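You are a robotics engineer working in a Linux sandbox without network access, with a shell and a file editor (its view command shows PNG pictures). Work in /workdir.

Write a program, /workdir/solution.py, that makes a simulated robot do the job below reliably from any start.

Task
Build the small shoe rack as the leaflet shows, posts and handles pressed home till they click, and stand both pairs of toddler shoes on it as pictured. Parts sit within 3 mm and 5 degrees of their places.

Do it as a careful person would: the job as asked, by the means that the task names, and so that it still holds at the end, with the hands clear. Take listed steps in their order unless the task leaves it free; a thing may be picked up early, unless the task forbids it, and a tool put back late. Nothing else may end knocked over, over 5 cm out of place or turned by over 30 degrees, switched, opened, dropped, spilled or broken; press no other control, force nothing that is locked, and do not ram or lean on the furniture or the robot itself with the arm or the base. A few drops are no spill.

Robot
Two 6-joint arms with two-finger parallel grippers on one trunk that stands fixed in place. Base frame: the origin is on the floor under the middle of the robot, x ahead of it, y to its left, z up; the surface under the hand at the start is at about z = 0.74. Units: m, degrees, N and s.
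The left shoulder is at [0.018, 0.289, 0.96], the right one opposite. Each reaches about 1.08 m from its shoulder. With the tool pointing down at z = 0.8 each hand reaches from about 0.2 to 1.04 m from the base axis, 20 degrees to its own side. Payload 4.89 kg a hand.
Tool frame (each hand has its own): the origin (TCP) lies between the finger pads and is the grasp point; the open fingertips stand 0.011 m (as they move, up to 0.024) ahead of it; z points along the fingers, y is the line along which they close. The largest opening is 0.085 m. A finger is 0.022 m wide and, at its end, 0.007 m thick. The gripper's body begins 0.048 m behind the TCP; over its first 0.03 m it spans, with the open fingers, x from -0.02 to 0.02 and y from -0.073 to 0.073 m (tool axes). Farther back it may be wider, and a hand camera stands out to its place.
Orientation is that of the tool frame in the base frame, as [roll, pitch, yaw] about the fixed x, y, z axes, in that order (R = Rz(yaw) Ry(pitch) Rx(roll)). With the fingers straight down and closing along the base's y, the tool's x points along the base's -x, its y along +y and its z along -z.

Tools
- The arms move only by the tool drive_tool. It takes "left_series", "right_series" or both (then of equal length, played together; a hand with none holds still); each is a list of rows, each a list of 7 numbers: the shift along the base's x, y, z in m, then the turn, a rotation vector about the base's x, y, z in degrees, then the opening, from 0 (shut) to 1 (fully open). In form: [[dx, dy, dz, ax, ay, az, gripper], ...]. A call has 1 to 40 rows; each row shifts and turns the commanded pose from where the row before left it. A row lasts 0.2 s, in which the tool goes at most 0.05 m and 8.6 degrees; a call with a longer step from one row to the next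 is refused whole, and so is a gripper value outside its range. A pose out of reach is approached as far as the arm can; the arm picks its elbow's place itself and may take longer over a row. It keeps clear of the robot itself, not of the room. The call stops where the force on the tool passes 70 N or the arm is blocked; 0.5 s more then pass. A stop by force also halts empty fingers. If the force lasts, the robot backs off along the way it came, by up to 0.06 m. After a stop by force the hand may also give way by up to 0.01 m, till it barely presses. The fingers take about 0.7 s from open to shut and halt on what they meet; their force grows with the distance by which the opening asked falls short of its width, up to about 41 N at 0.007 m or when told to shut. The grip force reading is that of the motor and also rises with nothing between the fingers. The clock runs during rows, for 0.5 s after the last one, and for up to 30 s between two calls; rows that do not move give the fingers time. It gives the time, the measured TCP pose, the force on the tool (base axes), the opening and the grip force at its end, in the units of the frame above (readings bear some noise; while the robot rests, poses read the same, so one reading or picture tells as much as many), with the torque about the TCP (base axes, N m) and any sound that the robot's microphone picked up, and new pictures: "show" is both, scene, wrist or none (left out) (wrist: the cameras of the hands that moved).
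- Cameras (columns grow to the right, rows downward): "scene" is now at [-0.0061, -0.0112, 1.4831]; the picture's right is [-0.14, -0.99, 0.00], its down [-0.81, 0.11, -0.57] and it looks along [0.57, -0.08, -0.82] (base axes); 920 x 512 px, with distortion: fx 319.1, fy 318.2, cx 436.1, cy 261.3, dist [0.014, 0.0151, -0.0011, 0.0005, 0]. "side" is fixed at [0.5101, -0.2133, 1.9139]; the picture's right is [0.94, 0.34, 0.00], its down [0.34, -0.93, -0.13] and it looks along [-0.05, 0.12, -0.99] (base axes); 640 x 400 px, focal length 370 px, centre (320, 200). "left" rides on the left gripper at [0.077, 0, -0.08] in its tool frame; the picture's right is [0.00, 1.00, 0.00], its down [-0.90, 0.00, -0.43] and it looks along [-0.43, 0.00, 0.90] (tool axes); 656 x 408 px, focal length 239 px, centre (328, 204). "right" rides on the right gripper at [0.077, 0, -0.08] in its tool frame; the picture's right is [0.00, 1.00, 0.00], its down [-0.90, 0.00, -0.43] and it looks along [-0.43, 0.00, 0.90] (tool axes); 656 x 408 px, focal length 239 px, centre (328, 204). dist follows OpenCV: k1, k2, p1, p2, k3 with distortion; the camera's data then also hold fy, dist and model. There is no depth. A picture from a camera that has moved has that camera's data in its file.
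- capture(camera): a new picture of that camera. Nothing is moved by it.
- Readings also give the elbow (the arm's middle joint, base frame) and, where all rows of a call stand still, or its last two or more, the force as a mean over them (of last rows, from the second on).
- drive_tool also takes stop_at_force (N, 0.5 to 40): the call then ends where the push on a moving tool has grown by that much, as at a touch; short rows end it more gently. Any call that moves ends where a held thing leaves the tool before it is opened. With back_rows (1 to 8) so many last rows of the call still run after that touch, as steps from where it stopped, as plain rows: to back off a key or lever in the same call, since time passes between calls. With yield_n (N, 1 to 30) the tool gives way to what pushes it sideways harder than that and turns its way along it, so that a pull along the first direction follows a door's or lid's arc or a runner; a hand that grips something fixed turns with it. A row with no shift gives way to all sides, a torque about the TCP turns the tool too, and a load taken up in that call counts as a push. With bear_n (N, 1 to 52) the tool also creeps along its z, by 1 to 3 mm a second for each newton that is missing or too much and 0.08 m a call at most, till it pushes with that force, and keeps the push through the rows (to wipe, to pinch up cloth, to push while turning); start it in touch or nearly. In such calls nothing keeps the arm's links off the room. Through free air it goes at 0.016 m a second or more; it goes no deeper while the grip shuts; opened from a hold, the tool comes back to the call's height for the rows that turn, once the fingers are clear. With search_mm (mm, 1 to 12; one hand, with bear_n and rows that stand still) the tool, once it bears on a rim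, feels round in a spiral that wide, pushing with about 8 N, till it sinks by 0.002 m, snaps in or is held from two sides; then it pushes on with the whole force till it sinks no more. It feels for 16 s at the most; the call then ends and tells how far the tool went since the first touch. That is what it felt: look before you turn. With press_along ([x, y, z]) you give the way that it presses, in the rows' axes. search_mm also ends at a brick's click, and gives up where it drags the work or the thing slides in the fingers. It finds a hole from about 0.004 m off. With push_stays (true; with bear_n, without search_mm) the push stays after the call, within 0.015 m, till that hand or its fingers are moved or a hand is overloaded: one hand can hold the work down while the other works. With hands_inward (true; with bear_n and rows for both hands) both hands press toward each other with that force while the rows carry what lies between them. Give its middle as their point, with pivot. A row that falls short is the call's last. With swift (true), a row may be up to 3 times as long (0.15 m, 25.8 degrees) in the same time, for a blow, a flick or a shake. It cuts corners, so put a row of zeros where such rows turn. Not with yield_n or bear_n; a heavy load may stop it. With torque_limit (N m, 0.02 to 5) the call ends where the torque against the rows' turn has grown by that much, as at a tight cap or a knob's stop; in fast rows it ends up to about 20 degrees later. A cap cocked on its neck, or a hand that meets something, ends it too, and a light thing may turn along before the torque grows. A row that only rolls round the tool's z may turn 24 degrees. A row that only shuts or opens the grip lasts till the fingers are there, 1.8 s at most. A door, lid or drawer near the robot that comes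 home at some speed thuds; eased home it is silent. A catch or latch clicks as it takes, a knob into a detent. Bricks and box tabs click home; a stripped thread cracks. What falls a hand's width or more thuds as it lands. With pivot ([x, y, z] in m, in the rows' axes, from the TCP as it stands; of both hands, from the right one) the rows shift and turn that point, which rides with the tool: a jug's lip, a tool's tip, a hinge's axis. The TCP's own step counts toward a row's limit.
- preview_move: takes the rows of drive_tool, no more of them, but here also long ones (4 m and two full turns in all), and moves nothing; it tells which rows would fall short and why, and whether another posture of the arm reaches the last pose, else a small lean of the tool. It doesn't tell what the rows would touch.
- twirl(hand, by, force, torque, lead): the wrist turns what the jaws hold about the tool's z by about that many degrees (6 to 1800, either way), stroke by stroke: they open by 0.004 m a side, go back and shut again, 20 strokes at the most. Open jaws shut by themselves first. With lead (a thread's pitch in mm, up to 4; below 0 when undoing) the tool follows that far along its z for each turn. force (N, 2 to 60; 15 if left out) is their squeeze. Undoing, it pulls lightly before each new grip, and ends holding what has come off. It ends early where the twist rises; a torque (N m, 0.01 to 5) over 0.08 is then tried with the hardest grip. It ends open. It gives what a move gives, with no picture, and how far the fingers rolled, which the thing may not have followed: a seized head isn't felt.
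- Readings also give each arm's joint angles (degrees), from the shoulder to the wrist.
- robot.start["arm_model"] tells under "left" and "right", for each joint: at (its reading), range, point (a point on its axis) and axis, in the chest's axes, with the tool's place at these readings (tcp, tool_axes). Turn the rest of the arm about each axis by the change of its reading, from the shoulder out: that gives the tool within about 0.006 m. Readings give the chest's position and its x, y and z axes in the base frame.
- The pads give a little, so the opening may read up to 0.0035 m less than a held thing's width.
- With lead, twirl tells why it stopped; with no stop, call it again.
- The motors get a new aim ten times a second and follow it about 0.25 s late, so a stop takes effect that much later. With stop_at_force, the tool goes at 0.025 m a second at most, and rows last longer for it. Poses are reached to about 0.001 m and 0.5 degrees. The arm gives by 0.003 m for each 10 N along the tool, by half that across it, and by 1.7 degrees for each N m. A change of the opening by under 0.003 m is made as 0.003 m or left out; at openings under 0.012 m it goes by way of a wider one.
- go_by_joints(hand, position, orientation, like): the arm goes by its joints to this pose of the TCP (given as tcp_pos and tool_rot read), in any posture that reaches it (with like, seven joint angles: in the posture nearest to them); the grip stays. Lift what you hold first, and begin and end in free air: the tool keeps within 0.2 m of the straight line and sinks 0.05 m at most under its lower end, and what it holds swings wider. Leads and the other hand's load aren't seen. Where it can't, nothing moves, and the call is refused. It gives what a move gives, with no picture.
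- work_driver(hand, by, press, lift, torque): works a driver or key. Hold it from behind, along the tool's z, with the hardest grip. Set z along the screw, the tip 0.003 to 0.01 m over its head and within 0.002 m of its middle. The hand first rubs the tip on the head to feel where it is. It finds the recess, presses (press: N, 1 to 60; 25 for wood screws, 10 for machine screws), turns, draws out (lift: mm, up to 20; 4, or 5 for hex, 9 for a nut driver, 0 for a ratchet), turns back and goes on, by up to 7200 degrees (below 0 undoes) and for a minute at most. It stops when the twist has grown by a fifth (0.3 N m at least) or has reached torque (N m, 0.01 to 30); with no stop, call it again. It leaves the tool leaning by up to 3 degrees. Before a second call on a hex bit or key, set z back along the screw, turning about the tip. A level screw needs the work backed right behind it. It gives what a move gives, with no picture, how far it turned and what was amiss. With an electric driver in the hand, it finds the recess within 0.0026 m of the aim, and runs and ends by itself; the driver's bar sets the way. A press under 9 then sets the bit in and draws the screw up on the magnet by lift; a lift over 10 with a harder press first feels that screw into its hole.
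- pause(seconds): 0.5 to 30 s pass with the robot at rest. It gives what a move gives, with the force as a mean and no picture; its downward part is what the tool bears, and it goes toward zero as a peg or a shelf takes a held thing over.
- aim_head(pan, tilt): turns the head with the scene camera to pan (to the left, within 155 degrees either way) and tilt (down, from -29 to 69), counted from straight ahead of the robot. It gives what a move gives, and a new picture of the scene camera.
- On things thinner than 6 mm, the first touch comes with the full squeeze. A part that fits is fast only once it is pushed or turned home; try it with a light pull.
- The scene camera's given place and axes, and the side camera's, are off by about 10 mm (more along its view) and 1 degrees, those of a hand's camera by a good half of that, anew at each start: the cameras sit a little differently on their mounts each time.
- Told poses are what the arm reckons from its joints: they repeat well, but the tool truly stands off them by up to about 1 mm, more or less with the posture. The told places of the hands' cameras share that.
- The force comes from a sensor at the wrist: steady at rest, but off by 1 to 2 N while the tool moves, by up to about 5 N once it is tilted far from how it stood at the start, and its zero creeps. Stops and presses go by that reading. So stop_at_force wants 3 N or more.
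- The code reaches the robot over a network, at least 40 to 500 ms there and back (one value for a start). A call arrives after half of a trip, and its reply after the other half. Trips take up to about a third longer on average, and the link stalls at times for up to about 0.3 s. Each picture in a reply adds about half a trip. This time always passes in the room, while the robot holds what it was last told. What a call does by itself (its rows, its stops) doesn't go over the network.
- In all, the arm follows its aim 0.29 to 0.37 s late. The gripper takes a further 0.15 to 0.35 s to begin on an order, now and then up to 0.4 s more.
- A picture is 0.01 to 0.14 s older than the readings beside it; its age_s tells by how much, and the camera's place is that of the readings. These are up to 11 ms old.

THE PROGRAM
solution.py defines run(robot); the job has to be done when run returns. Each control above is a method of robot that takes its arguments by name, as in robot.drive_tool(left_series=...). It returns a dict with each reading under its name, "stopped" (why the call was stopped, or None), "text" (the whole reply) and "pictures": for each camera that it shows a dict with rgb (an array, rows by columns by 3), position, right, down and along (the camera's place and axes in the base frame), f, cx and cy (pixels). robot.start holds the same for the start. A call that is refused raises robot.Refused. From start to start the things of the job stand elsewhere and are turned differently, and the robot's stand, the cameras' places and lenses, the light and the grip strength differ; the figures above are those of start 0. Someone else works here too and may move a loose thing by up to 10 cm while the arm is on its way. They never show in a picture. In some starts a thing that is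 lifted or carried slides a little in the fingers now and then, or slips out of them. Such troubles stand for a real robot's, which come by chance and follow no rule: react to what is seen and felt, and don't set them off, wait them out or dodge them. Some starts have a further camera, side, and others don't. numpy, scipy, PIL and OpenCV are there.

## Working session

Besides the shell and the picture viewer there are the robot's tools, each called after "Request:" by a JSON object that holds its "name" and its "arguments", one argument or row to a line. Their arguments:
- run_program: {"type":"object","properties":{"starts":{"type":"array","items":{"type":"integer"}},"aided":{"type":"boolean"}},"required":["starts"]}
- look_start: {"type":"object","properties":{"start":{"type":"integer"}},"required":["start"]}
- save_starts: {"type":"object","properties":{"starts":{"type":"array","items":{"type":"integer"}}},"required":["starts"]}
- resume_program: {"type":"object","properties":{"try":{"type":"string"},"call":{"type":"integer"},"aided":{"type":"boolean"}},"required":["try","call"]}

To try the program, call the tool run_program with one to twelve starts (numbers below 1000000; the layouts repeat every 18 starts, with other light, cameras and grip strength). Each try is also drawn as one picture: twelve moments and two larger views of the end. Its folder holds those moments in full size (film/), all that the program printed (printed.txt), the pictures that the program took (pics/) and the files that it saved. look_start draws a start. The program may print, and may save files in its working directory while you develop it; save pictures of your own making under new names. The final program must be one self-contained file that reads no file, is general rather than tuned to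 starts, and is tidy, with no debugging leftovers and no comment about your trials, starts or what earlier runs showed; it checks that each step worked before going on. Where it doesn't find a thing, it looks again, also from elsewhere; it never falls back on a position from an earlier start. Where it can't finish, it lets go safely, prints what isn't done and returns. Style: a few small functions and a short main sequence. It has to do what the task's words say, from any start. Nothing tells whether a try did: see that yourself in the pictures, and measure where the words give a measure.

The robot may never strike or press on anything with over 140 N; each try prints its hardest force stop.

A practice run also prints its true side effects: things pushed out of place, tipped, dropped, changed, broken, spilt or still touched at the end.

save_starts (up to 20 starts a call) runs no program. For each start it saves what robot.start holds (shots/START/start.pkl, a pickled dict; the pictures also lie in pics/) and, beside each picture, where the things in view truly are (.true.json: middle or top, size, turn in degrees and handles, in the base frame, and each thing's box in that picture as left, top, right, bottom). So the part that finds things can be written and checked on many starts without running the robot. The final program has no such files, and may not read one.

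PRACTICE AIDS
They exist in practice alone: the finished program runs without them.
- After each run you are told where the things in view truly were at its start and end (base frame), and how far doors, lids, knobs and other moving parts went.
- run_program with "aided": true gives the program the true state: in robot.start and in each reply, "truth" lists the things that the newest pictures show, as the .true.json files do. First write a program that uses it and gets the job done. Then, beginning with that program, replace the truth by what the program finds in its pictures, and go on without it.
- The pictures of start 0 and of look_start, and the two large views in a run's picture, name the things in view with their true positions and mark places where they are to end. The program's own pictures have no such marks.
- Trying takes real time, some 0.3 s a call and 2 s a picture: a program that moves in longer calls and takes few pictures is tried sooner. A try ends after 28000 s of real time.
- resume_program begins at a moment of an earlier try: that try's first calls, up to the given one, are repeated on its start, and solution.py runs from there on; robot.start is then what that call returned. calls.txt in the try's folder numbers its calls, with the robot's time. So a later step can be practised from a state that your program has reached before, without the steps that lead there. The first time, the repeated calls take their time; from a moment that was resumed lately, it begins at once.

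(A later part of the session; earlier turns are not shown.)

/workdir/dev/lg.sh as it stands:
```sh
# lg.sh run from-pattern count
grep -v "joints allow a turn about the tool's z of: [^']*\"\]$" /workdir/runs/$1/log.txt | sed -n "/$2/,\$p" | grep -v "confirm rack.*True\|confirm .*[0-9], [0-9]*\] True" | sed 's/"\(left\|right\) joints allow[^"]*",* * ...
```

```bash
cd /workdir && echo == 2; sh dev/lg.sh 012_start2 "MOVE post" 200 | grep -v "confirm post\|picked" | head -48; echo == 3; sh dev/lg.sh 012_start3 "calibrated" 200 | grep "post\|MISH\|!" | grep -v "confirm post.*True\|heard: snap"| head -24
```

```text
== 2
[33 t73] MOVE post left 0.0 [-154.2 36. 62.5] l0y1 l0y-0 
[42 t116] inhand 18 [-0.1 -0.1 -0.9] [ 0. 0.5 -0. ] 0.72 err [-0.7 -1.7 2.5] 33.8 tilt 0/0
[43 t120] lower 4 gap 2.1 [0.5, 0.0, 1.1]
[44 t122] ! ['heard: snap']
[44 t122] seat True heard: snap [-0.8, 1.5, 17.0]
[46 t125] MOVE post left 0.0 [-226.3 35.8 62.5] l0y-2 l0y-0 
[55 t142] inhand 21 [-0.5 0. -0.5] [0. 0.3 0. ] 0.79 err [ 0.1 -0.7 1.9] 68.4 tilt 0/0
[56 t145] lower 4 gap 1.1 [-0.5, 0.1, 1.1]
[57 t147] ! ['heard: snap']
[57 t147] seat True heard: snap [-1.2, 2.0, 16.2]
[59 t151] MOVE post right 0.3 [-154.2 -35.6 62.5] l0y0 l0y-0 
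[68 t173] inhand 24 [ 0.3 0.6 -0.7] [-0. 0.4 0. ] 0.78 err [-1.1 1. 1.6] -82.1 tilt 1/1
[69 t176] lower 4 gap 1.8 [-0.1, 0.5, 1.6]
[70 t178] ! ['heard: snap']
[70 t178] seat True heard: snap [-2.9, -1.1, 17.6]
[72 t182] MOVE post right 0.0 [-226. -34.8 62.5] l0y4 l0y-0 
[80 t198] inhand 27 [ 1. 0.2 -0.2] [-0. 0.2 0. ] 0.74 err [-1.5 0.6 1.4] -87.7 tilt 0/0
[81 t201] lower 4 gap 1.5 [0.0, 0.2, 2.2]
[82 t203] ! ['heard: snap']
[82 t203] seat True heard: snap [-0.7, -0.4, 17.3]
[84 t207] MOVE end rail right 0.0 [-184.9 114.8 22.8] l0y-0 l0y0 
[86 t211] confirm end rail [28] True 0.93 err [-0.1 0.4 1.4] -0.2 tilt 0/0
[88 t213] confirm end rail [29] True 0.95 err [-0.5 1. 1.4] -0.1 tilt 0/0
[92 t223] inhand 30 [-0.1 1.4 0.8] [ 0. -0.2 0.1] 0.93 err [-0.4 1.9 1.1] -0.2 tilt 0/1
[93 t226] lower 4 gap 19.1 [-0.2, 1.2, -0.1]
[94 t228] lower 15 gap 15.5 [-0.8, 3.8, -1.5]
[95 t248] ! ['the right tool went since the first touch: [-0.0042, -0.0063, -0.0009]']
[95 t248] seat True [-1.3, -1.5, 8.1]
[99 t254] confirm end rail [31] True 0.92 err [-0.5 1.2 1.4] -0.2 tilt 0/0
[99 t254] in_place True [ 0.4 -1.5 -0. ] [-0. -0. 0.5]
[99 t254] MOVE end rail right 1.0 [-184.8 182.8 22.8] l0y-0 l0y178 
[101 t258] confirm end rail [32] True 0.95 err [-0.1 0.4 1.4] -0.2 tilt 0/0
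[103 t260] confirm end rail [33] True 0.94 err [-0.6 0.9 1.4] -0.2 tilt 0/0
[106 t269] ! ['stopped in row 6 (right hand): the held thing left the tool; the commanded pose is now the measured one']
[121 t294] search end rail 1 None
[121 t294] search end rail 3 ('end rail', ([-182.6, 197.6, 13. ]), -175, 90)
[121 t294] MOVE end rail left 6.0 [-182.6 197.6 13. ] l0y-175 l70y45 ('via', ([-184.8, 182.8, 0. ]))
[123 t308] confirm end rail [40] True 0.89 err [ 0.7 -1.1 1.7] 1.3 tilt 90/90
[125 t310] confirm end rail [41] True 0.93 err [ 0.3 -1.2 1.7] 1.4 tilt 90/90
[141 t343] MOVE end rail left 7.3 [-182.5 197.7 13. ] l0y-175 l70y45 ('via', ([-184.8, 182.8, 0. ]))
[144 t358] confirm end rail [48] True 0.93 err [ 0.5 -1.2 1.7] 1.2 tilt 90/90
[146 t360] confirm end rail [49] True 0.92 err [ 0.4 -1. 1.7] 1.4 tilt 90/90
[162 t393] MOVE end rail left 8.4 [-182.6 197.8 13. ] l0y-175 l70y-45 ('via', ([-184.8, 182.8, 0. ]))
[165 t409] confirm end rail [56] True 0.93 err [ 0.4 -1.2 1.7] 1.2 tilt 90/90
[167 t411] confirm end rail [57] True 0.93 err [ 0.2 -1. 1.7] 1.4 tilt 90/90
[183 t443] MOVE end rail left 9.3 [-182.6 197.6 13. ] l0y-175 l70y45 ('via', ([-184.8, 182.8, 0. ]))
[186 t458] confirm end rail [64] True 0.92 err [ 0.4 -1.1 1.7] 1.2 tilt 90/90
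[188 t460] confirm end rail [65] True 0.92 err [ 0.2 -0.9 1.7] 1.4 tilt 90/90
== 3
[33 t76] search post 1 None
[33 t76] search post 2 None
[33 t76] search post 20 None
[33 t76] MISHAP no post is to be seen
[48 t132] search post 1 None
[48 t132] search post 2 None
[48 t132] search post 20 None
[48 t132] MISHAP no post is to be seen
[63 t179] search post 1 ('post', ([-223.7, -33.8, 62.5]), -137, 90)
[63 t179] search post 1 ('post', ([-225.6, 36.3, 62.5]), 44, 90)
[63 t179] search post 1 None
[63 t179] search post 2 None
[63 t179] search post 20 None
[63 t179] MOVE post left 0.0 [-225.6 36.3 62.5] l0y-2 l0y-0 
[76 t231] MOVE post left 0.0 [-223.7 -33.8 62.5] l0y1 l0y-0 
[83 t247] ! ['stopped in row 15 (left hand): the held thing left the tool; the commanded pose is now the measured one']
[98 t272] search post 1 None
[98 t272] search post 2 ('post', ([-19.3, 188.9, 8. ]), 176, 0)
[98 t272] search post 2 None
[98 t272] search post 20 None
[98 t272] MISHAP no post is within grasp
[113 t320] search post 1 None
[113 t320] search post 2 None
[113 t320] search post 20 None
```

```bash
cd /workdir && wc -l src/*.py dev/*.py && cat src/a_shapes.py
```

```text
   247 src/a_shapes.py
   265 src/b_vision.py
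    99 src/c_arm.py
   317 src/d_bench.py
   203 src/e_steps.py
    33 dev/base.py
    16 dev/e1.py
    51 dev/e2.py
    56 dev/e3.py
    48 dev/e4.py
    68 dev/e5.py
    56 dev/e6.py
   128 dev/geo.py
    43 dev/h.py
    65 dev/log.py
    16 dev/m1.py
    19 dev/m2.py
    33 dev/m3.py
    29 dev/m4.py
    22 dev/m5.py
    44 dev/m6.py
    15 dev/m7.py
    10 dev/m8.py
    17 dev/m9.py
    76 dev/mock.py
    15 dev/mont.py
    62 dev/motion.py
    13 dev/t0.py
    13 dev/t1.py
    14 dev/t10.py
     9 dev/t11.py
    38 dev/t2.py
     8 dev/t3.py
    35 dev/t4.py
    11 dev/t5.py
    24 dev/t6.py
    37 dev/t7.py
    15 dev/t8.py
    28 dev/t9.py
     7 dev/u1.py
  2305 total
"""Builds the small shoe rack as its leaflet shows and stands both pairs of shoes on it.

Poses are 4 x 4 matrices in the base frame (m, degrees); shapes are given in mm. A part's own
frame has x along its length, y along the line on which the fingers close, and z up.
"""
from dataclasses import dataclass, replace
from functools import cache
from itertools import product

import cv2
import numpy as np
from numpy.linalg import inv, norm
from scipy.spatial import ConvexHull
from scipy.spatial.transform import Rotation


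# ---------------------------------------------------------------- frames

def frame(x=0, y=0, z=0, rx=0, ry=0, rz=0):
    T = np.eye(4)
    if rx or ry or rz:
        T[:3, :3] = Rotation.from_euler('xyz', [rx, ry, rz], degrees=True).as_matrix()
    T[:3, 3] = x, y, z
    return T


def mm(x=0, y=0, z=0, **turns):
    return frame(x / 1000, y / 1000, z / 1000, **turns)


def twist(shift, turn):
    T = frame(*shift)
    T[:3, :3] = Rotation.from_rotvec(turn, degrees=True).as_matrix()
    return T


def turn_of(T):
    return Rotation.from_matrix(T[:3, :3]).as_rotvec(degrees=True)


def apply(T, points):
    return np.asarray(points) @ T[:3, :3].T + T[:3, 3]


def angle(a, b):
    return np.degrees(np.arctan2(norm(np.cross(a, b)), np.dot(a, b)))


def heading(T):
    return np.degrees(np.arctan2(T[1, 0], T[0, 0]))


def wrap(degrees):
    return (degrees + 180) % 360 - 180


def up(T, height):
    return frame(z=height) @ T


def back(T, distance):
    return T @ frame(z=-distance)


UP = np.array([0, 0, 1.0])
DOWN = frame(ry=180)


# ---------------------------------------------------------------- shapes

class Piece:
    """A convex piece of one colour. A piece without a colour only hides what is behind it."""

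    def __init__(self, colour, corners):
        self.colour, self.corners = colour, np.array(corners) / 1000
        hull = ConvexHull(self.corners)
        self.planes = np.unique(hull.equations.round(6), axis=0)
        skin = np.vstack([np.linspace(a, b, int(norm(a - b) / 0.003) + 2)
                          for a, b in self.corners[hull.simplices[:, :2]]])
        self.skin = skin[np.unique((skin / 0.004).round(), axis=0, return_index=True)[1]]

    def moved(self, T):
        return Piece(self.colour, 1000 * apply(T, self.corners))

    def gap(self, points):
        """How far the nearest of the points stays outside; below 0 if one is inside."""
        return (points @ self.planes[:, :3].T + self.planes[:, 3]).max(1).min(initial=1)


class Shape:
    """Convex pieces. Coloured points within the telling ones are the marks by which it is found."""

    def __init__(self, pieces, telling=None):
        self.pieces, self.skin = pieces, np.vstack([piece.skin for piece in pieces])
        self.bounds = np.array(list(product(*zip(self.skin.min(0) - 0.001, self.skin.max(0) + 0.001))))
        self.middle = self.bounds.mean(0)
        marks = [(p.colour, point) for p in telling or pieces if p.colour
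                 for point in p.skin + np.clip((p.corners.mean(0) - p.skin) / 2, -0.003, 0.003)]
        self.marks = marks[::len(marks) // 70 + 1]


class Thing:
    """A shape at a pose; the pose is None while the thing is lost."""

    def __init__(self, shape, pose=None, kind=None):
        self.shape, self.pose, self.kind = shape, pose, kind

    def skin(self):
        return apply(self.pose, self.shape.skin)

    def middle(self):
        return apply(self.pose, self.shape.middle)


def box(colour, xs, ys, zs):
    return Piece(colour, list(product(xs, ys, zs)))


def tube(colour, a, b, radius, chamfer=0):
    _, u, v = np.linalg.svd([np.subtract(b, a)])[2]
    turns = np.linspace(0, 2 * np.pi, 24, endpoint=False)[:, None]
    rim = 1.005 * (np.cos(turns) * u + np.sin(turns) * v)
    inward = np.subtract(b, a) * chamfer / norm(np.subtract(b, a))
    return Piece(colour, np.vstack([a + rim * (radius - chamfer), a + inward + rim * radius,
                                    b + rim * (radius - chamfer), b - inward + rim * radius]))


def tier_pieces():
    sockets = [tube('blue', (x, y, 0), (x, y, 34), 13.5) for x in (-60, 60) for y in (-165, 165)]
    beams = [box('blue', (-46.4, 46.4), (y - 12.8, y + 12.8), (9.3, 26.8)) for y in (-165, 165)]
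    rods = [tube('white', (x, -156, 18.5), (x, 156, 18.5), 5.5) for x in range(-60, 61, 30)]
    return sockets + beams + rods


def rail_pieces():
    """Two sockets under a beam; on it six teeth, two pegs and, toward +y, the wall."""
    sockets = [tube('blue', (x, 0, 0), (x, 0, 20), 13) for x in (-60, 60)]
    pegs = [tube('blue', (x, 0, 38), (x, 0, 45.5), 3) for x in (-45, 45)]
    teeth = [box('blue', np.clip((x - 8.3, x + 8.3), -73.5, 73.5), (-13, 7), (25, 37.5))
             for x in range(-75, 76, 30)]
    return sockets + pegs + teeth + [box('blue', (-73.5, 73.5), (-13, 13), (20.4, 25.3)),
                                     box('blue', (-73.5, 73.5), (6.7, 13), (25, 38.3))]


def handle_pieces():
    half = [(-61.7, 0, 8), (-61.7, 0, 27), (-59.7, 0, 34.5), (-54.2, 0, 40), (-46.7, 0, 42)]
    bow = half + [(-x, y, z) for x, y, z in half[::-1]]
    return [box('blue', (-73.5, 73.5), (-12.3, 12.3), (0, 8))] + [
        tube('white', a, b, 6) for a, b in zip(bow, bow[1:])]


# Cuts through a left shoe from heel to toe: x; the sole's bottom, top, left and right;
# the upper's left and right at half height; its top's x, z, left and right.
SHOE_CUTS = [(-67.1, 4.8, 16.8, 4.4, -4.2, 5.5, -6.2, -61.3, 52.2, 4.6, -3.9),
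             (-61.6, 3.7, 16.1, 13.8, -13.0, 13.7, -12.7, -58.7, 48.8, 12.5, -11.5),
             (-50.4, 2.0, 14.9, 19.0, -18.4, 18.1, -16.9, -47.4, 40.7, 17.3, -16.2),
             (-23.8, 3.3, 16.5, 20.8, -17.4, 19.0, -18.2, -24.1, 39.6, 17.4, -16.8),
             (-5.4, 3.9, 15.2, 23.2, -17.3, 20.4, -15.7, -1.4, 50.1, 12.8, -10.8),
             (12.6, 2.8, 13.1, 27.1, -22.5, 22.7, -18.7, 14.7, 45.5, 10.4, -9.0),
             (29.2, 2.6, 14.5, 28.9, -27.6, 22.8, -21.6, 30.3, 36.0, 9.5, -10.7),
             (43.7, 3.8, 14.5, 25.6, -27.2, 19.9, -21.8, 48.6, 32.1, 9.3, -8.0),
             (56.6, 5.8, 17.1, 18.0, -22.0, 12.8, -15.8, 60.8, 29.7, 3.0, -4.7),
             (66.7, 7.2, 19.0, 5.9, -8.1, 2.0, -8.9, 57.7, 24.6, 1.0, -6.0)]
SHOE_TONGUE = [(-22, 15, 66), (-24, 19, 38), (8, 18, 28), (30, 9, 32), (28, 8, 35), (0, 10, 53)]


def shoe_shape(colour, side):
    sole, upper, collar = [], [], []
    for x, z0, z1, left, right, mid_left, mid_right, top_x, z, top_left, top_right in SHOE_CUTS:
        x1 = x * 0.985
        sole.append([(x, y * side, h) for y in (left, right) for h in (z0, z1)])
        collar.append([(top_x, y * side, h) for y in (top_left, top_right) for h in (z, z + 5)])
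        upper.append([(x1, y * side, z1) for y in (left - 1, right + 1)] + collar[-1][::2] + [
            (0.7 * x1 + 0.3 * top_x, y * side, 0.45 * z1 + 0.55 * z) for y in (mid_left, mid_right)])
    pieces = [Piece(tint, a + b) for tint, cuts in (('white', sole), (colour, upper), (None, collar[:4]))
              for a, b in zip(cuts, cuts[1:])]
    tongue = Piece(None, [(x, y * s, z) for x, y, z in SHOE_TONGUE for s in (-1, 1)])
    return Shape(pieces + [tongue], [box(colour, (12, 56), (-20, 20), (16, 26)),
                                     box(colour, (-62, 0), (-18, 18), (20, 24)),
                                     box('white', (-18, 2), (-10, 10), (52, 58))])


@cache
def hand_shape(opening):
    """The gripper in its tool frame, open by so many mm: two pads, their links, body and camera."""
    gap, tip = opening / 2, 24 - 13 * (opening / 85) ** 2.5
    pad = [(x, gap + y, tip + z) for x in (-11, 11) for y, z in ((0, 0), (7, 0), (0, -38), (13, -38))]
    link = [(x, gap + y, tip + z) for x in (-13, 13) for y, z in ((4, -38), (15, -38), (32, -47))]
    link += [(x, y, -90) for x in (-20, 20) for y in (2, 68)]
    return Shape([Piece(None, np.multiply(corners, (1, s, 1))) for corners in (pad, link) for s in (-1, 1)] + [
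        box(None, (-20, 20), (-30, 30), (-75, -55)), box(None, (-43, 43), (-43, 43), (-250, -78)),
        box(None, (60, 105), (-25, 25), (-140, -85))])


# ---------------------------------------------------------------- the parts and their places

@dataclass(eq=False)
class Kind:
    name: str
    shape: Shape
    rests: list            # the ways in which it stands or lies
    twins: list            # the turns that leave it as it was
    grips: list            # tool poses in its frame, each with its width there
    spare: float           # how much wider than that the fingers open
    clicks: bool = False   # it is pressed home
    shoe: str = ''         # the colour of its pair


def grips(width, x, y, z, shifts=(0,), pitches=(0,), rolls=(0,)):
    return [(mm(x + shift, y, z, rx=roll, ry=pitch) @ frame(rz=turn) @ DOWN, width / 1000)
            for shift, pitch, roll, turn in product(shifts, pitches, rolls, (0, 180))]


def turns(rx=(0,), ry=(0,), rz=(0,)):
    return [frame(rz=c) @ frame(rx=a, ry=b) for a, b, c in product(rx, ry, rz)]


def shoe_kind(colour, side):
    return Kind(f'{"left" if side > 0 else "right"} {colour} shoe', shoe_shape(colour, side),
                turns(rx=(0, 90, -90)), turns(),
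                grips(38, -18, 2 * side, 41, pitches=(0, 12, -12, 25, -25)) + grips(38, 25, 0, 20, rolls=(90, -90)),
                0.022, shoe=colour)


TIER = Shape(tier_pieces())
RING = Shape([tube(None, (0, 0, 0), (0, 0, 12), 14.5)])
STANDS = Shape([box(None, (x - 8, x + 8), (-21, 21), (0, 9)) for x in (-105, 105)])
LEAFLET = Shape([box(None, (115, 200), (-350, 350), (-10, 200))])
POST = Kind('post', Shape([tube('white', (-62.5, 0, 0), (62.5, 0, 0), 8, 1.3)]),
            turns(ry=(-90, 0)), turns(rx=range(0, 360, 30), rz=(0, 180)),
            grips(16, 55.5, 0, 0, pitches=(90,))[:1] + grips(16, 45, 0, 0, pitches=(45,)), 0.02, clicks=True)
RAIL = Kind('end rail', Shape(rail_pieces()), turns(rx=(0, 90, -90)), turns(),
            grips(26, 0, 0, 36, (0, 30, -30), (0, 20, -20)) + grips(18, 0, 0, 29.4, rolls=(90, -90)), 0.018)
ROD = Kind('rod', Shape([tube('white', (-171, 0, 0), (171, 0, 0), 5.5, 0.8)]),
           turns(), turns(rx=(0, 15, -15, 30, -30), rz=(0, 180)),
           grips(11, 0, 0, 14, (0, 35, -35, 70, -70)), 0.017)
HANDLE = Kind('handle', Shape(handle_pieces()), turns(rx=(0, 102.2)), turns(rz=(0, 180)),
              grips(12, 0, 0, 47, (0, 25, -25), (0, 20, -20)) + grips(12, 0, 0, 42, (0, 25, -25), rolls=(95,)),
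              0.015, clicks=True)
SHOES = [shoe_kind(colour, side) for colour in ('pink', 'teal') for side in (1, -1)]

# The leaflet's steps: each part's pose in the frame of the rack, whose long side runs along y.
PLACES = ([(POST, mm(x, y, 74.5, ry=-90)) for y in (165, -165) for x in (60, -60)]
          + [(RAIL, mm(0, -165, 117, rz=180)), (RAIL, mm(0, 165, 117))]
          + [(ROD, mm(x, 0, 148, rz=90)) for x in (60, 30, 0, -30, -60)]
          + [(HANDLE, mm(0, y, 155.3)) for y in (-165, 165)]
          + [(shoe, mm(1.2, y, 153.5)) for shoe, y in zip(SHOES, (107.7, 41.5, -41.5, -107.7))])
```

```bash
cd /workdir && cat src/b_vision.py src/c_arm.py
```

```text
# ---------------------------------------------------------------- pictures

class Camera:
    """What is learnt about a hand's camera: how it sits on its mount, and its colour balance."""

    def __init__(self):
        self.pose, self.grey = np.eye(4), None


class View:
    """One picture of a hand's camera."""

    def __init__(self, picture, camera, hand):
        self.camera, self.hand = camera, hand
        self.told = frame(*picture['position'])
        self.told[:3, :3] = Rotation.from_matrix(
            np.c_[picture['right'], picture['down'], picture['along']]).as_matrix()
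        self.lens = np.array([[picture['f'], 0, picture['cx'] - 0.5],
                              [0, picture['f'], picture['cy'] - 0.5], [0, 0, 1]])
        self.rgb = picture['rgb'].astype(np.float32)
        self.size = self.rgb.shape[1::-1]
        if camera.grey is None:
            camera.grey = mat_colour(self.rgb)
        r, g, b = (self.rgb / camera.grey).transpose(2, 0, 1)
        self.tint = dict(blue=b - r, white=np.minimum(r, b), pink=(r + b) / 2 - g, teal=g - r)
        total, least = (r + g + b) / 3 + 0.1, np.minimum(np.minimum(r, g), b)
        ground = np.maximum(cv2.morphologyEx(cv2.blur(least, (3, 3)), cv2.MORPH_OPEN, np.ones((35, 35))), 0.9)
        self.likeness = {colour: np.clip(value, -1, 1) for colour, value in dict(
            blue=np.minimum(b - r - 0.35 * total, 2 * (b - 1.15 * g)) / total * 6,
            white=np.minimum(least / ground - 1.22, 3 * (least / total - 0.72)) * 5,
            pink=np.minimum(r - g - 0.15 * total, 2 * (b - g)) / total * 10,
            teal=np.minimum(g - r - 0.3 * total, 2 * (1.2 * g - b)) / total * 6,
            wood=np.minimum(r - b - 0.3 * total, 3 * (g - b)) / total * 8).items()}
        for colour in ('pink', 'teal'):
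            self.likeness[colour] = cv2.morphologyEx(
                cv2.medianBlur(self.likeness[colour], 3), cv2.MORPH_CLOSE, np.ones((19, 19)))

    @property
    def pose(self):
        return self.told @ self.camera.pose

    def project(self, points):
        """The pixels and the depths of points."""
        q = apply(inv(self.pose), points)
        return (q @ self.lens.T)[:, :2] / np.maximum(q[:, 2:], 1e-3), q[:, 2]

    def cast(self, things, pixels):
        """The depth and the colour of what the models put at these pixels."""
        rays = np.c_[pixels, np.ones(len(pixels))] @ inv(self.lens).T @ self.pose[:3, :3].T
        depth, colour = np.full(len(rays), np.inf), np.full(len(rays), '', object)

        def within(corners):
            spots = self.project(apply(thing.pose, corners))[0]
            return np.flatnonzero(((pixels >= spots.min(0)) & (pixels <= spots.max(0))).all(1))

        for thing in [self.hand, *things]:
            eye, ways = apply(inv(thing.pose), self.pose[:3, 3]), rays @ thing.pose[:3, :3]
            for piece in thing.shape.pieces if len(within(thing.shape.bounds)) else []:
                i = within(piece.corners)
                slope = ways[i] @ piece.planes[:, :3].T + 1e-12
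                reach = -(piece.planes[:, :3] @ eye + piece.planes[:, 3]) / slope
                entry = np.where(slope < 0, reach, 0).max(1)
                hit = (entry > 0) & (entry < np.minimum(np.where(slope > 0, reach, np.inf).min(1), depth[i]))
                depth[i[hit]], colour[i[hit]] = entry[hit], piece.colour
        return depth, colour

    def uncovered(self, things):
        """A mask that is 1 where neither the hand nor one of the things is."""
        mask = np.ones(self.size[::-1], np.float32)
        for thing in [self.hand, *things]:
            for piece in thing.shape.pieces:
                spots, depth = self.project(apply(thing.pose, piece.corners))
                if depth.min() > 0.001:
                    cv2.fillConvexPoly(mask, cv2.convexHull(spots.round().astype(np.int32)), 0)
        return cv2.erode(mask, np.ones((3, 3)))

    def flatten(self, image, grid, size):
        """An image of this view, laid onto the plane whose cells `grid` takes to the base frame."""
        to_pixels = self.lens @ (inv(self.pose) @ grid)[:3, [0, 1, 3]]
        return cv2.warpPerspective(image, to_pixels, size, flags=cv2.INTER_LINEAR | cv2.WARP_INVERSE_MAP)

    def outline(self, thing, others, step=4):
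        """Visible points on the border of each colour of a thing, with their outward normals."""
        points, normals, colours = [np.zeros((0, 3))], [np.zeros((0, 2))], []
        for piece in thing.shape.pieces:
            corners = apply(thing.pose, piece.corners)
            spots, depth = self.project(corners)
            if piece.colour and depth.min() > 0.01:
                a = cv2.convexHull(spots.astype(np.float32), returnPoints=False)[:, 0]
                b = np.roll(a, -1)
                sides = spots[b] - spots[a]
                way = np.r_[0, np.cumsum(norm(sides, axis=1))]
                e, f = np.divmod(np.interp(np.arange(step / 2, way[-1], step), way, range(len(way))), 1)
                e = e.astype(int)
                f = (f * depth[a[e]] / (f * depth[a[e]] + (1 - f) * depth[b[e]]))[:, None]
                points.append(corners[a[e]] * (1 - f) + corners[b[e]] * f)
                normals.append(sides[e, ::-1] * (1, -1) / np.diff(way)[e, None])
                colours += [piece.colour] * len(e)
        points, normals, colours = np.vstack(points), np.vstack(normals), np.array(colours, object)
        pixels, depth = self.project(points)
        probes = np.vstack([pixels + offset * normals for offset in (-1, 0.3, 3)])
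        there, hue = (a.reshape(3, -1) for a in self.cast([thing, *others], probes))
        seen = (hue[0] == colours) & (hue[1:] != colours).all(0) & np.not_equal(hue[2], None)
        seen &= (there[1] > depth) & (there[2] > depth - 0.003)
        seen &= ((pixels > 4) & (pixels < np.subtract(self.size, 5))).all(1)
        return points[seen], normals[seen], colours[seen]

    def edges(self, thing, others, reach):
        """Outline points, how far (px) the picture's edge lies outside each (nan where there
        is none within reach), and how that changes per metre that the point moves."""
        points, normals, colours = self.outline(thing, others)
        pixels, depth = self.project(points)
        offsets = np.arange(-reach - 2, reach + 2.1, 0.5)
        profile = np.zeros((len(points), len(offsets)))
        for colour, aside in product(set(colours), (-1, 0, 1)):
            i = colours == colour
            line = (pixels + aside * normals[:, ::-1] * (-1, 1))[i, None] + offsets[:, None] * normals[i, None]
            profile[i] += cv2.remap(self.tint[colour], line.astype(np.float32), None, cv2.INTER_LINEAR,
                                    borderMode=cv2.BORDER_REPLICATE) / 3
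        fall, offsets = profile[:, :-4] - profile[:, 4:], offsets[3:-3]
        a, b, c = fall[:, :-2], fall[:, 1:-1], fall[:, 2:]
        peaks = np.where((b >= a) & (b >= c) & (b > 0.09), b * np.exp(-0.5 * (offsets / reach) ** 2), 0)
        best = np.arange(len(points)), peaks.argmax(1)
        miss = offsets[best[1]] + (0.25 * (a - c) / np.minimum(a - 2 * b + c, -1e-6))[best]
        miss[peaks[best] == 0] = np.nan
        slant = ((pixels - self.lens[:2, 2]) * normals).sum(1)
        return points, miss, np.c_[normals * self.lens[0, 0], -slant] / depth[:, None] @ self.pose[:3, :3].T


def mat_colour(rgb):
    """The commonest dull colour in a picture of the whole work."""
    pixels = cv2.blur(rgb, (5, 5))[:rgb.shape[0] // 2].reshape(-1, 3)
    pixels = pixels[np.ptp(pixels, axis=1) < 0.35 * pixels.max(1)]
    colour = np.median(pixels, axis=0)
    for _ in range(10):
        colour = pixels[norm(pixels - colour, axis=1) < 0.25 * norm(colour)].mean(0)
    return colour


def leverage(about, points, pulls):
    """Pixels gained per mm and per degree of a small move in the frame `about`."""
    points, pulls = apply(inv(about), points), pulls @ about[:3, :3]
    return np.c_[pulls / 1000, np.radians(np.cross(points, pulls))]


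def adjust(rows, misses, play, drift, reach):
    """A robust least squares step, with each unknown held near its first value within its play."""
    found = ~np.isnan(misses)
    rows, misses, step = rows[found], misses[found], np.zeros(len(play))
    hold = 1 / np.square(play)
    for scale in (reach / 2, reach / 4, reach / 5, reach / 5):
        weighted = rows.T / (1 + ((misses - rows @ step) / scale) ** 2) / 4
        step = np.linalg.solve(weighted @ rows + np.diag(hold), weighted @ misses - hold * drift)
    return step


def refine(views, thing, others, play, reaches=(6, 4, 2.5), about=None):
    """Moves a thing's model onto the edges in the pictures. `play` says how far (mm, degrees)
    it is likely to be off along and about the axes of the frame `about`."""
    about = frame(*thing.middle()) if about is None else about
    drift = np.zeros(6)
    for reach in reaches:
        points, misses, pulls = map(np.concatenate, zip(*(view.edges(thing, others, reach) for view in views)))
        step = adjust(leverage(about, points, pulls), misses, play, drift, reach)
        moved = about @ twist(step[:3] / 1000, step[3:])
        thing.pose, about, drift = moved @ inv(about) @ thing.pose, moved, drift + step


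def support(views, thing, others):
    """The share of a thing's visible outline that lies on an edge in the pictures."""
    misses = np.concatenate([view.edges(thing, others, 2.5)[1] for view in views])
    return np.sum(abs(misses) < 1.5) / (len(misses) + 5)


def settle(views, thing, others):
    """Fits a thing as it rests or, where that is clearly better, tilted; gives its support."""
    if thing.kind and thing.kind.shoe:
        refine(views, thing, others, (10, 10, 2, 4, 4, 10), (10, 8, 6, 4, 3, 2.5))
    else:
        refine(views, thing, others, (10, 10, 0.05, 0.05, 0.05, 10))
    score, tilted = support(views, thing, others), Thing(thing.shape, thing.pose)
    if thing.kind and 0.3 < score < 0.9:
        refine(views, tilted, others, (10, 10, 6, 8, 8, 10), (8, 6, 4, 3, 2.5))
        if (better := support(views, tilted, others)) > score + 0.08:
            thing.pose, score = tilted.pose, better
    return score


def calibrate(views, tier):
    """Finds how the cameras sit on the hands, and the tier, from many views of the tier."""
    cameras = list({id(view.camera): view.camera for view in views}.values())
    play = np.r_[20, 20, 10, 0.01, 0.01, 3, np.tile([6, 6, 6, 0.7, 0.7, 0.7], len(cameras))]
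    drift, ends = np.zeros(len(play)), Shape([piece for piece in TIER.pieces if piece.colour == 'blue'])
    for reach in (14, 12, 9, 6, 4, 3, 2.5):
        tier.shape, rows, misses = ends if reach > 5 else TIER, [], []
        for view in views:
            points, miss, pulls = view.edges(tier, [], reach)
            own = -leverage(view.pose, points, pulls)
            rows.append(np.hstack([leverage(tier.pose, points, pulls)]
                                  + [own * (camera is view.camera) for camera in cameras]))
            misses.append(miss)
        step = adjust(np.vstack(rows), np.concatenate(misses), play, drift, reach)
        drift += step
        for item, part in zip([tier, *cameras], step.reshape(-1, 6)):
            item.pose = item.pose @ twist(part[:3] / 1000, part[3:])


CELL, RIM = 0.004, 50


def guesses(views, shape, rests, others, corner, size):
    """The few poses at which the shape's marks best meet their colours where nothing known is.
    It is tried in each rest and heading on a level grid of `size` cells that begins at `corner`."""
    masks, (colours, marks) = [view.uncovered(others) for view in views], zip(*shape.marks)

    @cache
    def layer(colour, level):
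        grid = frame(*corner + CELL * np.array([-RIM, -RIM, level])) @ np.diag([CELL, CELL, 1, 1])
        votes = sum(view.flatten(np.dstack([view.likeness[colour] * mask, mask]), grid, np.add(size, 2 * RIM))
                    for view, mask in zip(views, masks))
        return (votes[..., 0] - 0.15) / (votes[..., 1] + 0.5)

    def peaks(pose):
        pose[:2, 3] -= apply(pose, shape.middle)[:2]
        cells = (apply(pose, marks) / CELL).round().astype(int) + (RIM, RIM, 0)
        scores = sum(layer(colour, k)[j:j + size[1], i:i + size[0]] for colour, (i, j, k) in zip(colours, cells))
        for _ in range(4):
            _, score, _, cell = cv2.minMaxLoc(scores)
            cv2.circle(scores, cell, 8, -len(marks), -1)
            yield score / len(marks), frame(*corner + CELL * np.r_[cell, 0]) @ pose

    found = []
    for rest in rests:
        steps = int(np.ptp(apply(rest, marks)[:, :2], axis=0).max() / 0.024) * 10 + 1
        tried = [peak for yaw in np.linspace(0, 360, steps, endpoint=False) for peak in peaks(frame(rz=yaw) @ rest)]
        for _ in range(5):
            found += sorted(tried, key=lambda guess: -guess[0])[:1]
            tried = [guess for guess in tried if misfit(guess[1], found[-1][1], shape) > 0.025]
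    found.sort(key=lambda guess: -guess[0])
    return [pose for score, pose in found[:12] if score > max(found[0][0] - 0.35, -0.2)]


def misfit(a, b, shape):
    """How far a corner of the shape's bounds moves, at the most, between two poses."""
    return norm(apply(a, shape.bounds) - apply(b, shape.bounds), axis=1).max()


def lying(shape, turn, level):
    """The pose of a shape that is turned so and rests on this level."""
    return up(turn, level - apply(turn, shape.skin)[:, 2].min())


def filling(views, thing, others):
    """How well the thing's marks meet their colours where nothing known is, from -1 to 1."""
    colours, marks = zip(*thing.shape.marks)
    votes, voters = -0.15, 0.5
    for view in views:
        pixels = view.project(apply(thing.pose, marks))[0].round().astype(int)
        u, v = np.clip(pixels, 0, np.subtract(view.size, 1)).T
        weight = view.uncovered(others)[v, u] * (pixels == np.c_[u, v]).all(1)
        votes = votes + weight * [view.likeness[c][j, i] for c, i, j in zip(colours, u, v)]
        voters = voters + weight
    return np.mean(votes / voters)


# ---------------------------------------------------------------- arms

class Mishap(Exception):
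    """A step went wrong; it is worth another try."""


class Arm:
    def __init__(self, robot, name):
        self.robot, self.name, self.side = robot, name, 1 if name == 'left' else -1
        self.shoulder = np.add(robot.start['arm_model'][name]['point'][0], robot.start['chest position'])
        self.camera, self.opening, self.heard = Camera(), 0.085, ''
        self.read(robot.start)

    def read(self, reply):
        self.pose = frame(*reply[self.name + '_tcp_pos'], *reply[self.name + '_tool_rot'])
        self.width = max(reply[self.name + '_width'], 0)
        self.heard += ''.join(line for line in reply['text'].splitlines() if line.startswith('heard'))

    def wrist(self, T):
        """The arm's heading and its three wrist joints, which stand out sideways from the hand."""
        joint = apply(T, (0, 0, -0.242))
        x, y, _ = joint - self.shoulder
        bearing = np.arctan2(y, x) + self.side * np.arcsin(min(0.134 / np.hypot(x, y), 1))
        across = np.array([-np.sin(bearing), np.cos(bearing), 0])
        link = np.cross(across, T[:3, 2])
        bend = joint + 0.1 * link / (norm(link) + 1e-9)
        return np.degrees(bearing), np.array([joint, bend, bend + 0.134 * self.side * across])

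    def stretch(self, T):
        return norm(self.wrist(T)[1][2] - self.shoulder)

    def coordinates(self, T):
        """Position, lean and yaw of a tool pose; the yaw is counted so that the wrist can follow."""
        axis = np.cross(-UP, T[:3, 2])
        lean = axis / (norm(axis) + 1e-12) * angle(-UP, T[:3, 2])
        yaw, bearing = turn_of(twist(0 * UP, -lean) @ T @ DOWN)[2], self.wrist(T)[0]
        return np.r_[T[:3, 3], lean, bearing + wrap(yaw - bearing)]

    def strain(self, T):
        """How awkward a tool pose is for the arm; infinite if it can't be taken."""
        lean = angle(-UP, T[:3, 2])
        if lean > 76 or not 0.2 < (stretch := self.stretch(T)) < 0.775:
            return np.inf
        yaw = self.coordinates(T)[6]
        if abs(yaw - self.wrist(T)[0]) + lean > 168:
            return np.inf
        return lean / 20 + abs(yaw) / 180 + 20 * max(stretch - 0.73, 0)

    def within_reach(self, T):
        while self.stretch(T) > 0.785:
            way = (self.shoulder - T[:3, 3]) * (1, 1, 0)
            T = frame(*0.005 * way / norm(way)) @ T
        return T

    def between(self, start, goal, pace):
        """The poses of the rows from one pose to another, both included."""
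        a, b = self.coordinates(start), self.coordinates(goal)
        count = max(norm((b - a)[:3]) / 0.048, (norm((b - a)[3:6]) + abs(b - a)[6]) / 8.4) / pace
        return [twist(c[:3], c[3:6]) @ frame(rz=c[6]) @ DOWN for c in np.linspace(a, b, int(count) + 2)]

    def drive(self, rows, **options):
        rows = np.c_[rows, np.full(len(rows), self.opening / 0.085)].tolist()
        for i in range(0, len(rows), 40):
            reply = self.robot.drive_tool(**{self.name + '_series': rows[i:i + 40]}, **options)
            self.read(reply)
            if reply['stopped'] and ('left the tool' in reply['stopped'] or not options):
                raise Mishap(reply['stopped'])
            if reply['stopped']:
                return

    def move(self, *goals, pace=1, **options):
        """Goes through the poses and comes to rest at each."""
        rows = []
        for start, goal in zip([self.pose, *goals], goals):
            poses = self.between(start, goal, pace)
            rows += [[*(b - a)[:3, 3], *turn_of(b @ inv(a))] for a, b in zip(poses, poses[1:])] + [STILL]
        self.drive(rows + [STILL], **options)

    def feel(self, *goals, force=4):
        """Goes slowly toward the poses, the first of which is near, and stops at a touch."""
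        if norm((goals[0] - self.pose)[:3, 3]) > 0.03 or norm(turn_of(goals[0] @ inv(self.pose))) > 20:
            raise Mishap(f'the {self.name} arm fell short')
        self.move(*goals, pace=0.1, stop_at_force=force)

    def grip(self, opening):
        self.opening = opening
        self.drive([STILL])

    def holds(self):
        return self.opening == 0 and self.width > 0.005

    def look(self):
        picture = self.robot.capture(camera=self.name)['pictures'][self.name]
        return View(picture, self.camera, Thing(hand_shape(round(1000 * self.width)), self.pose))


STILL = [0] * 6
```

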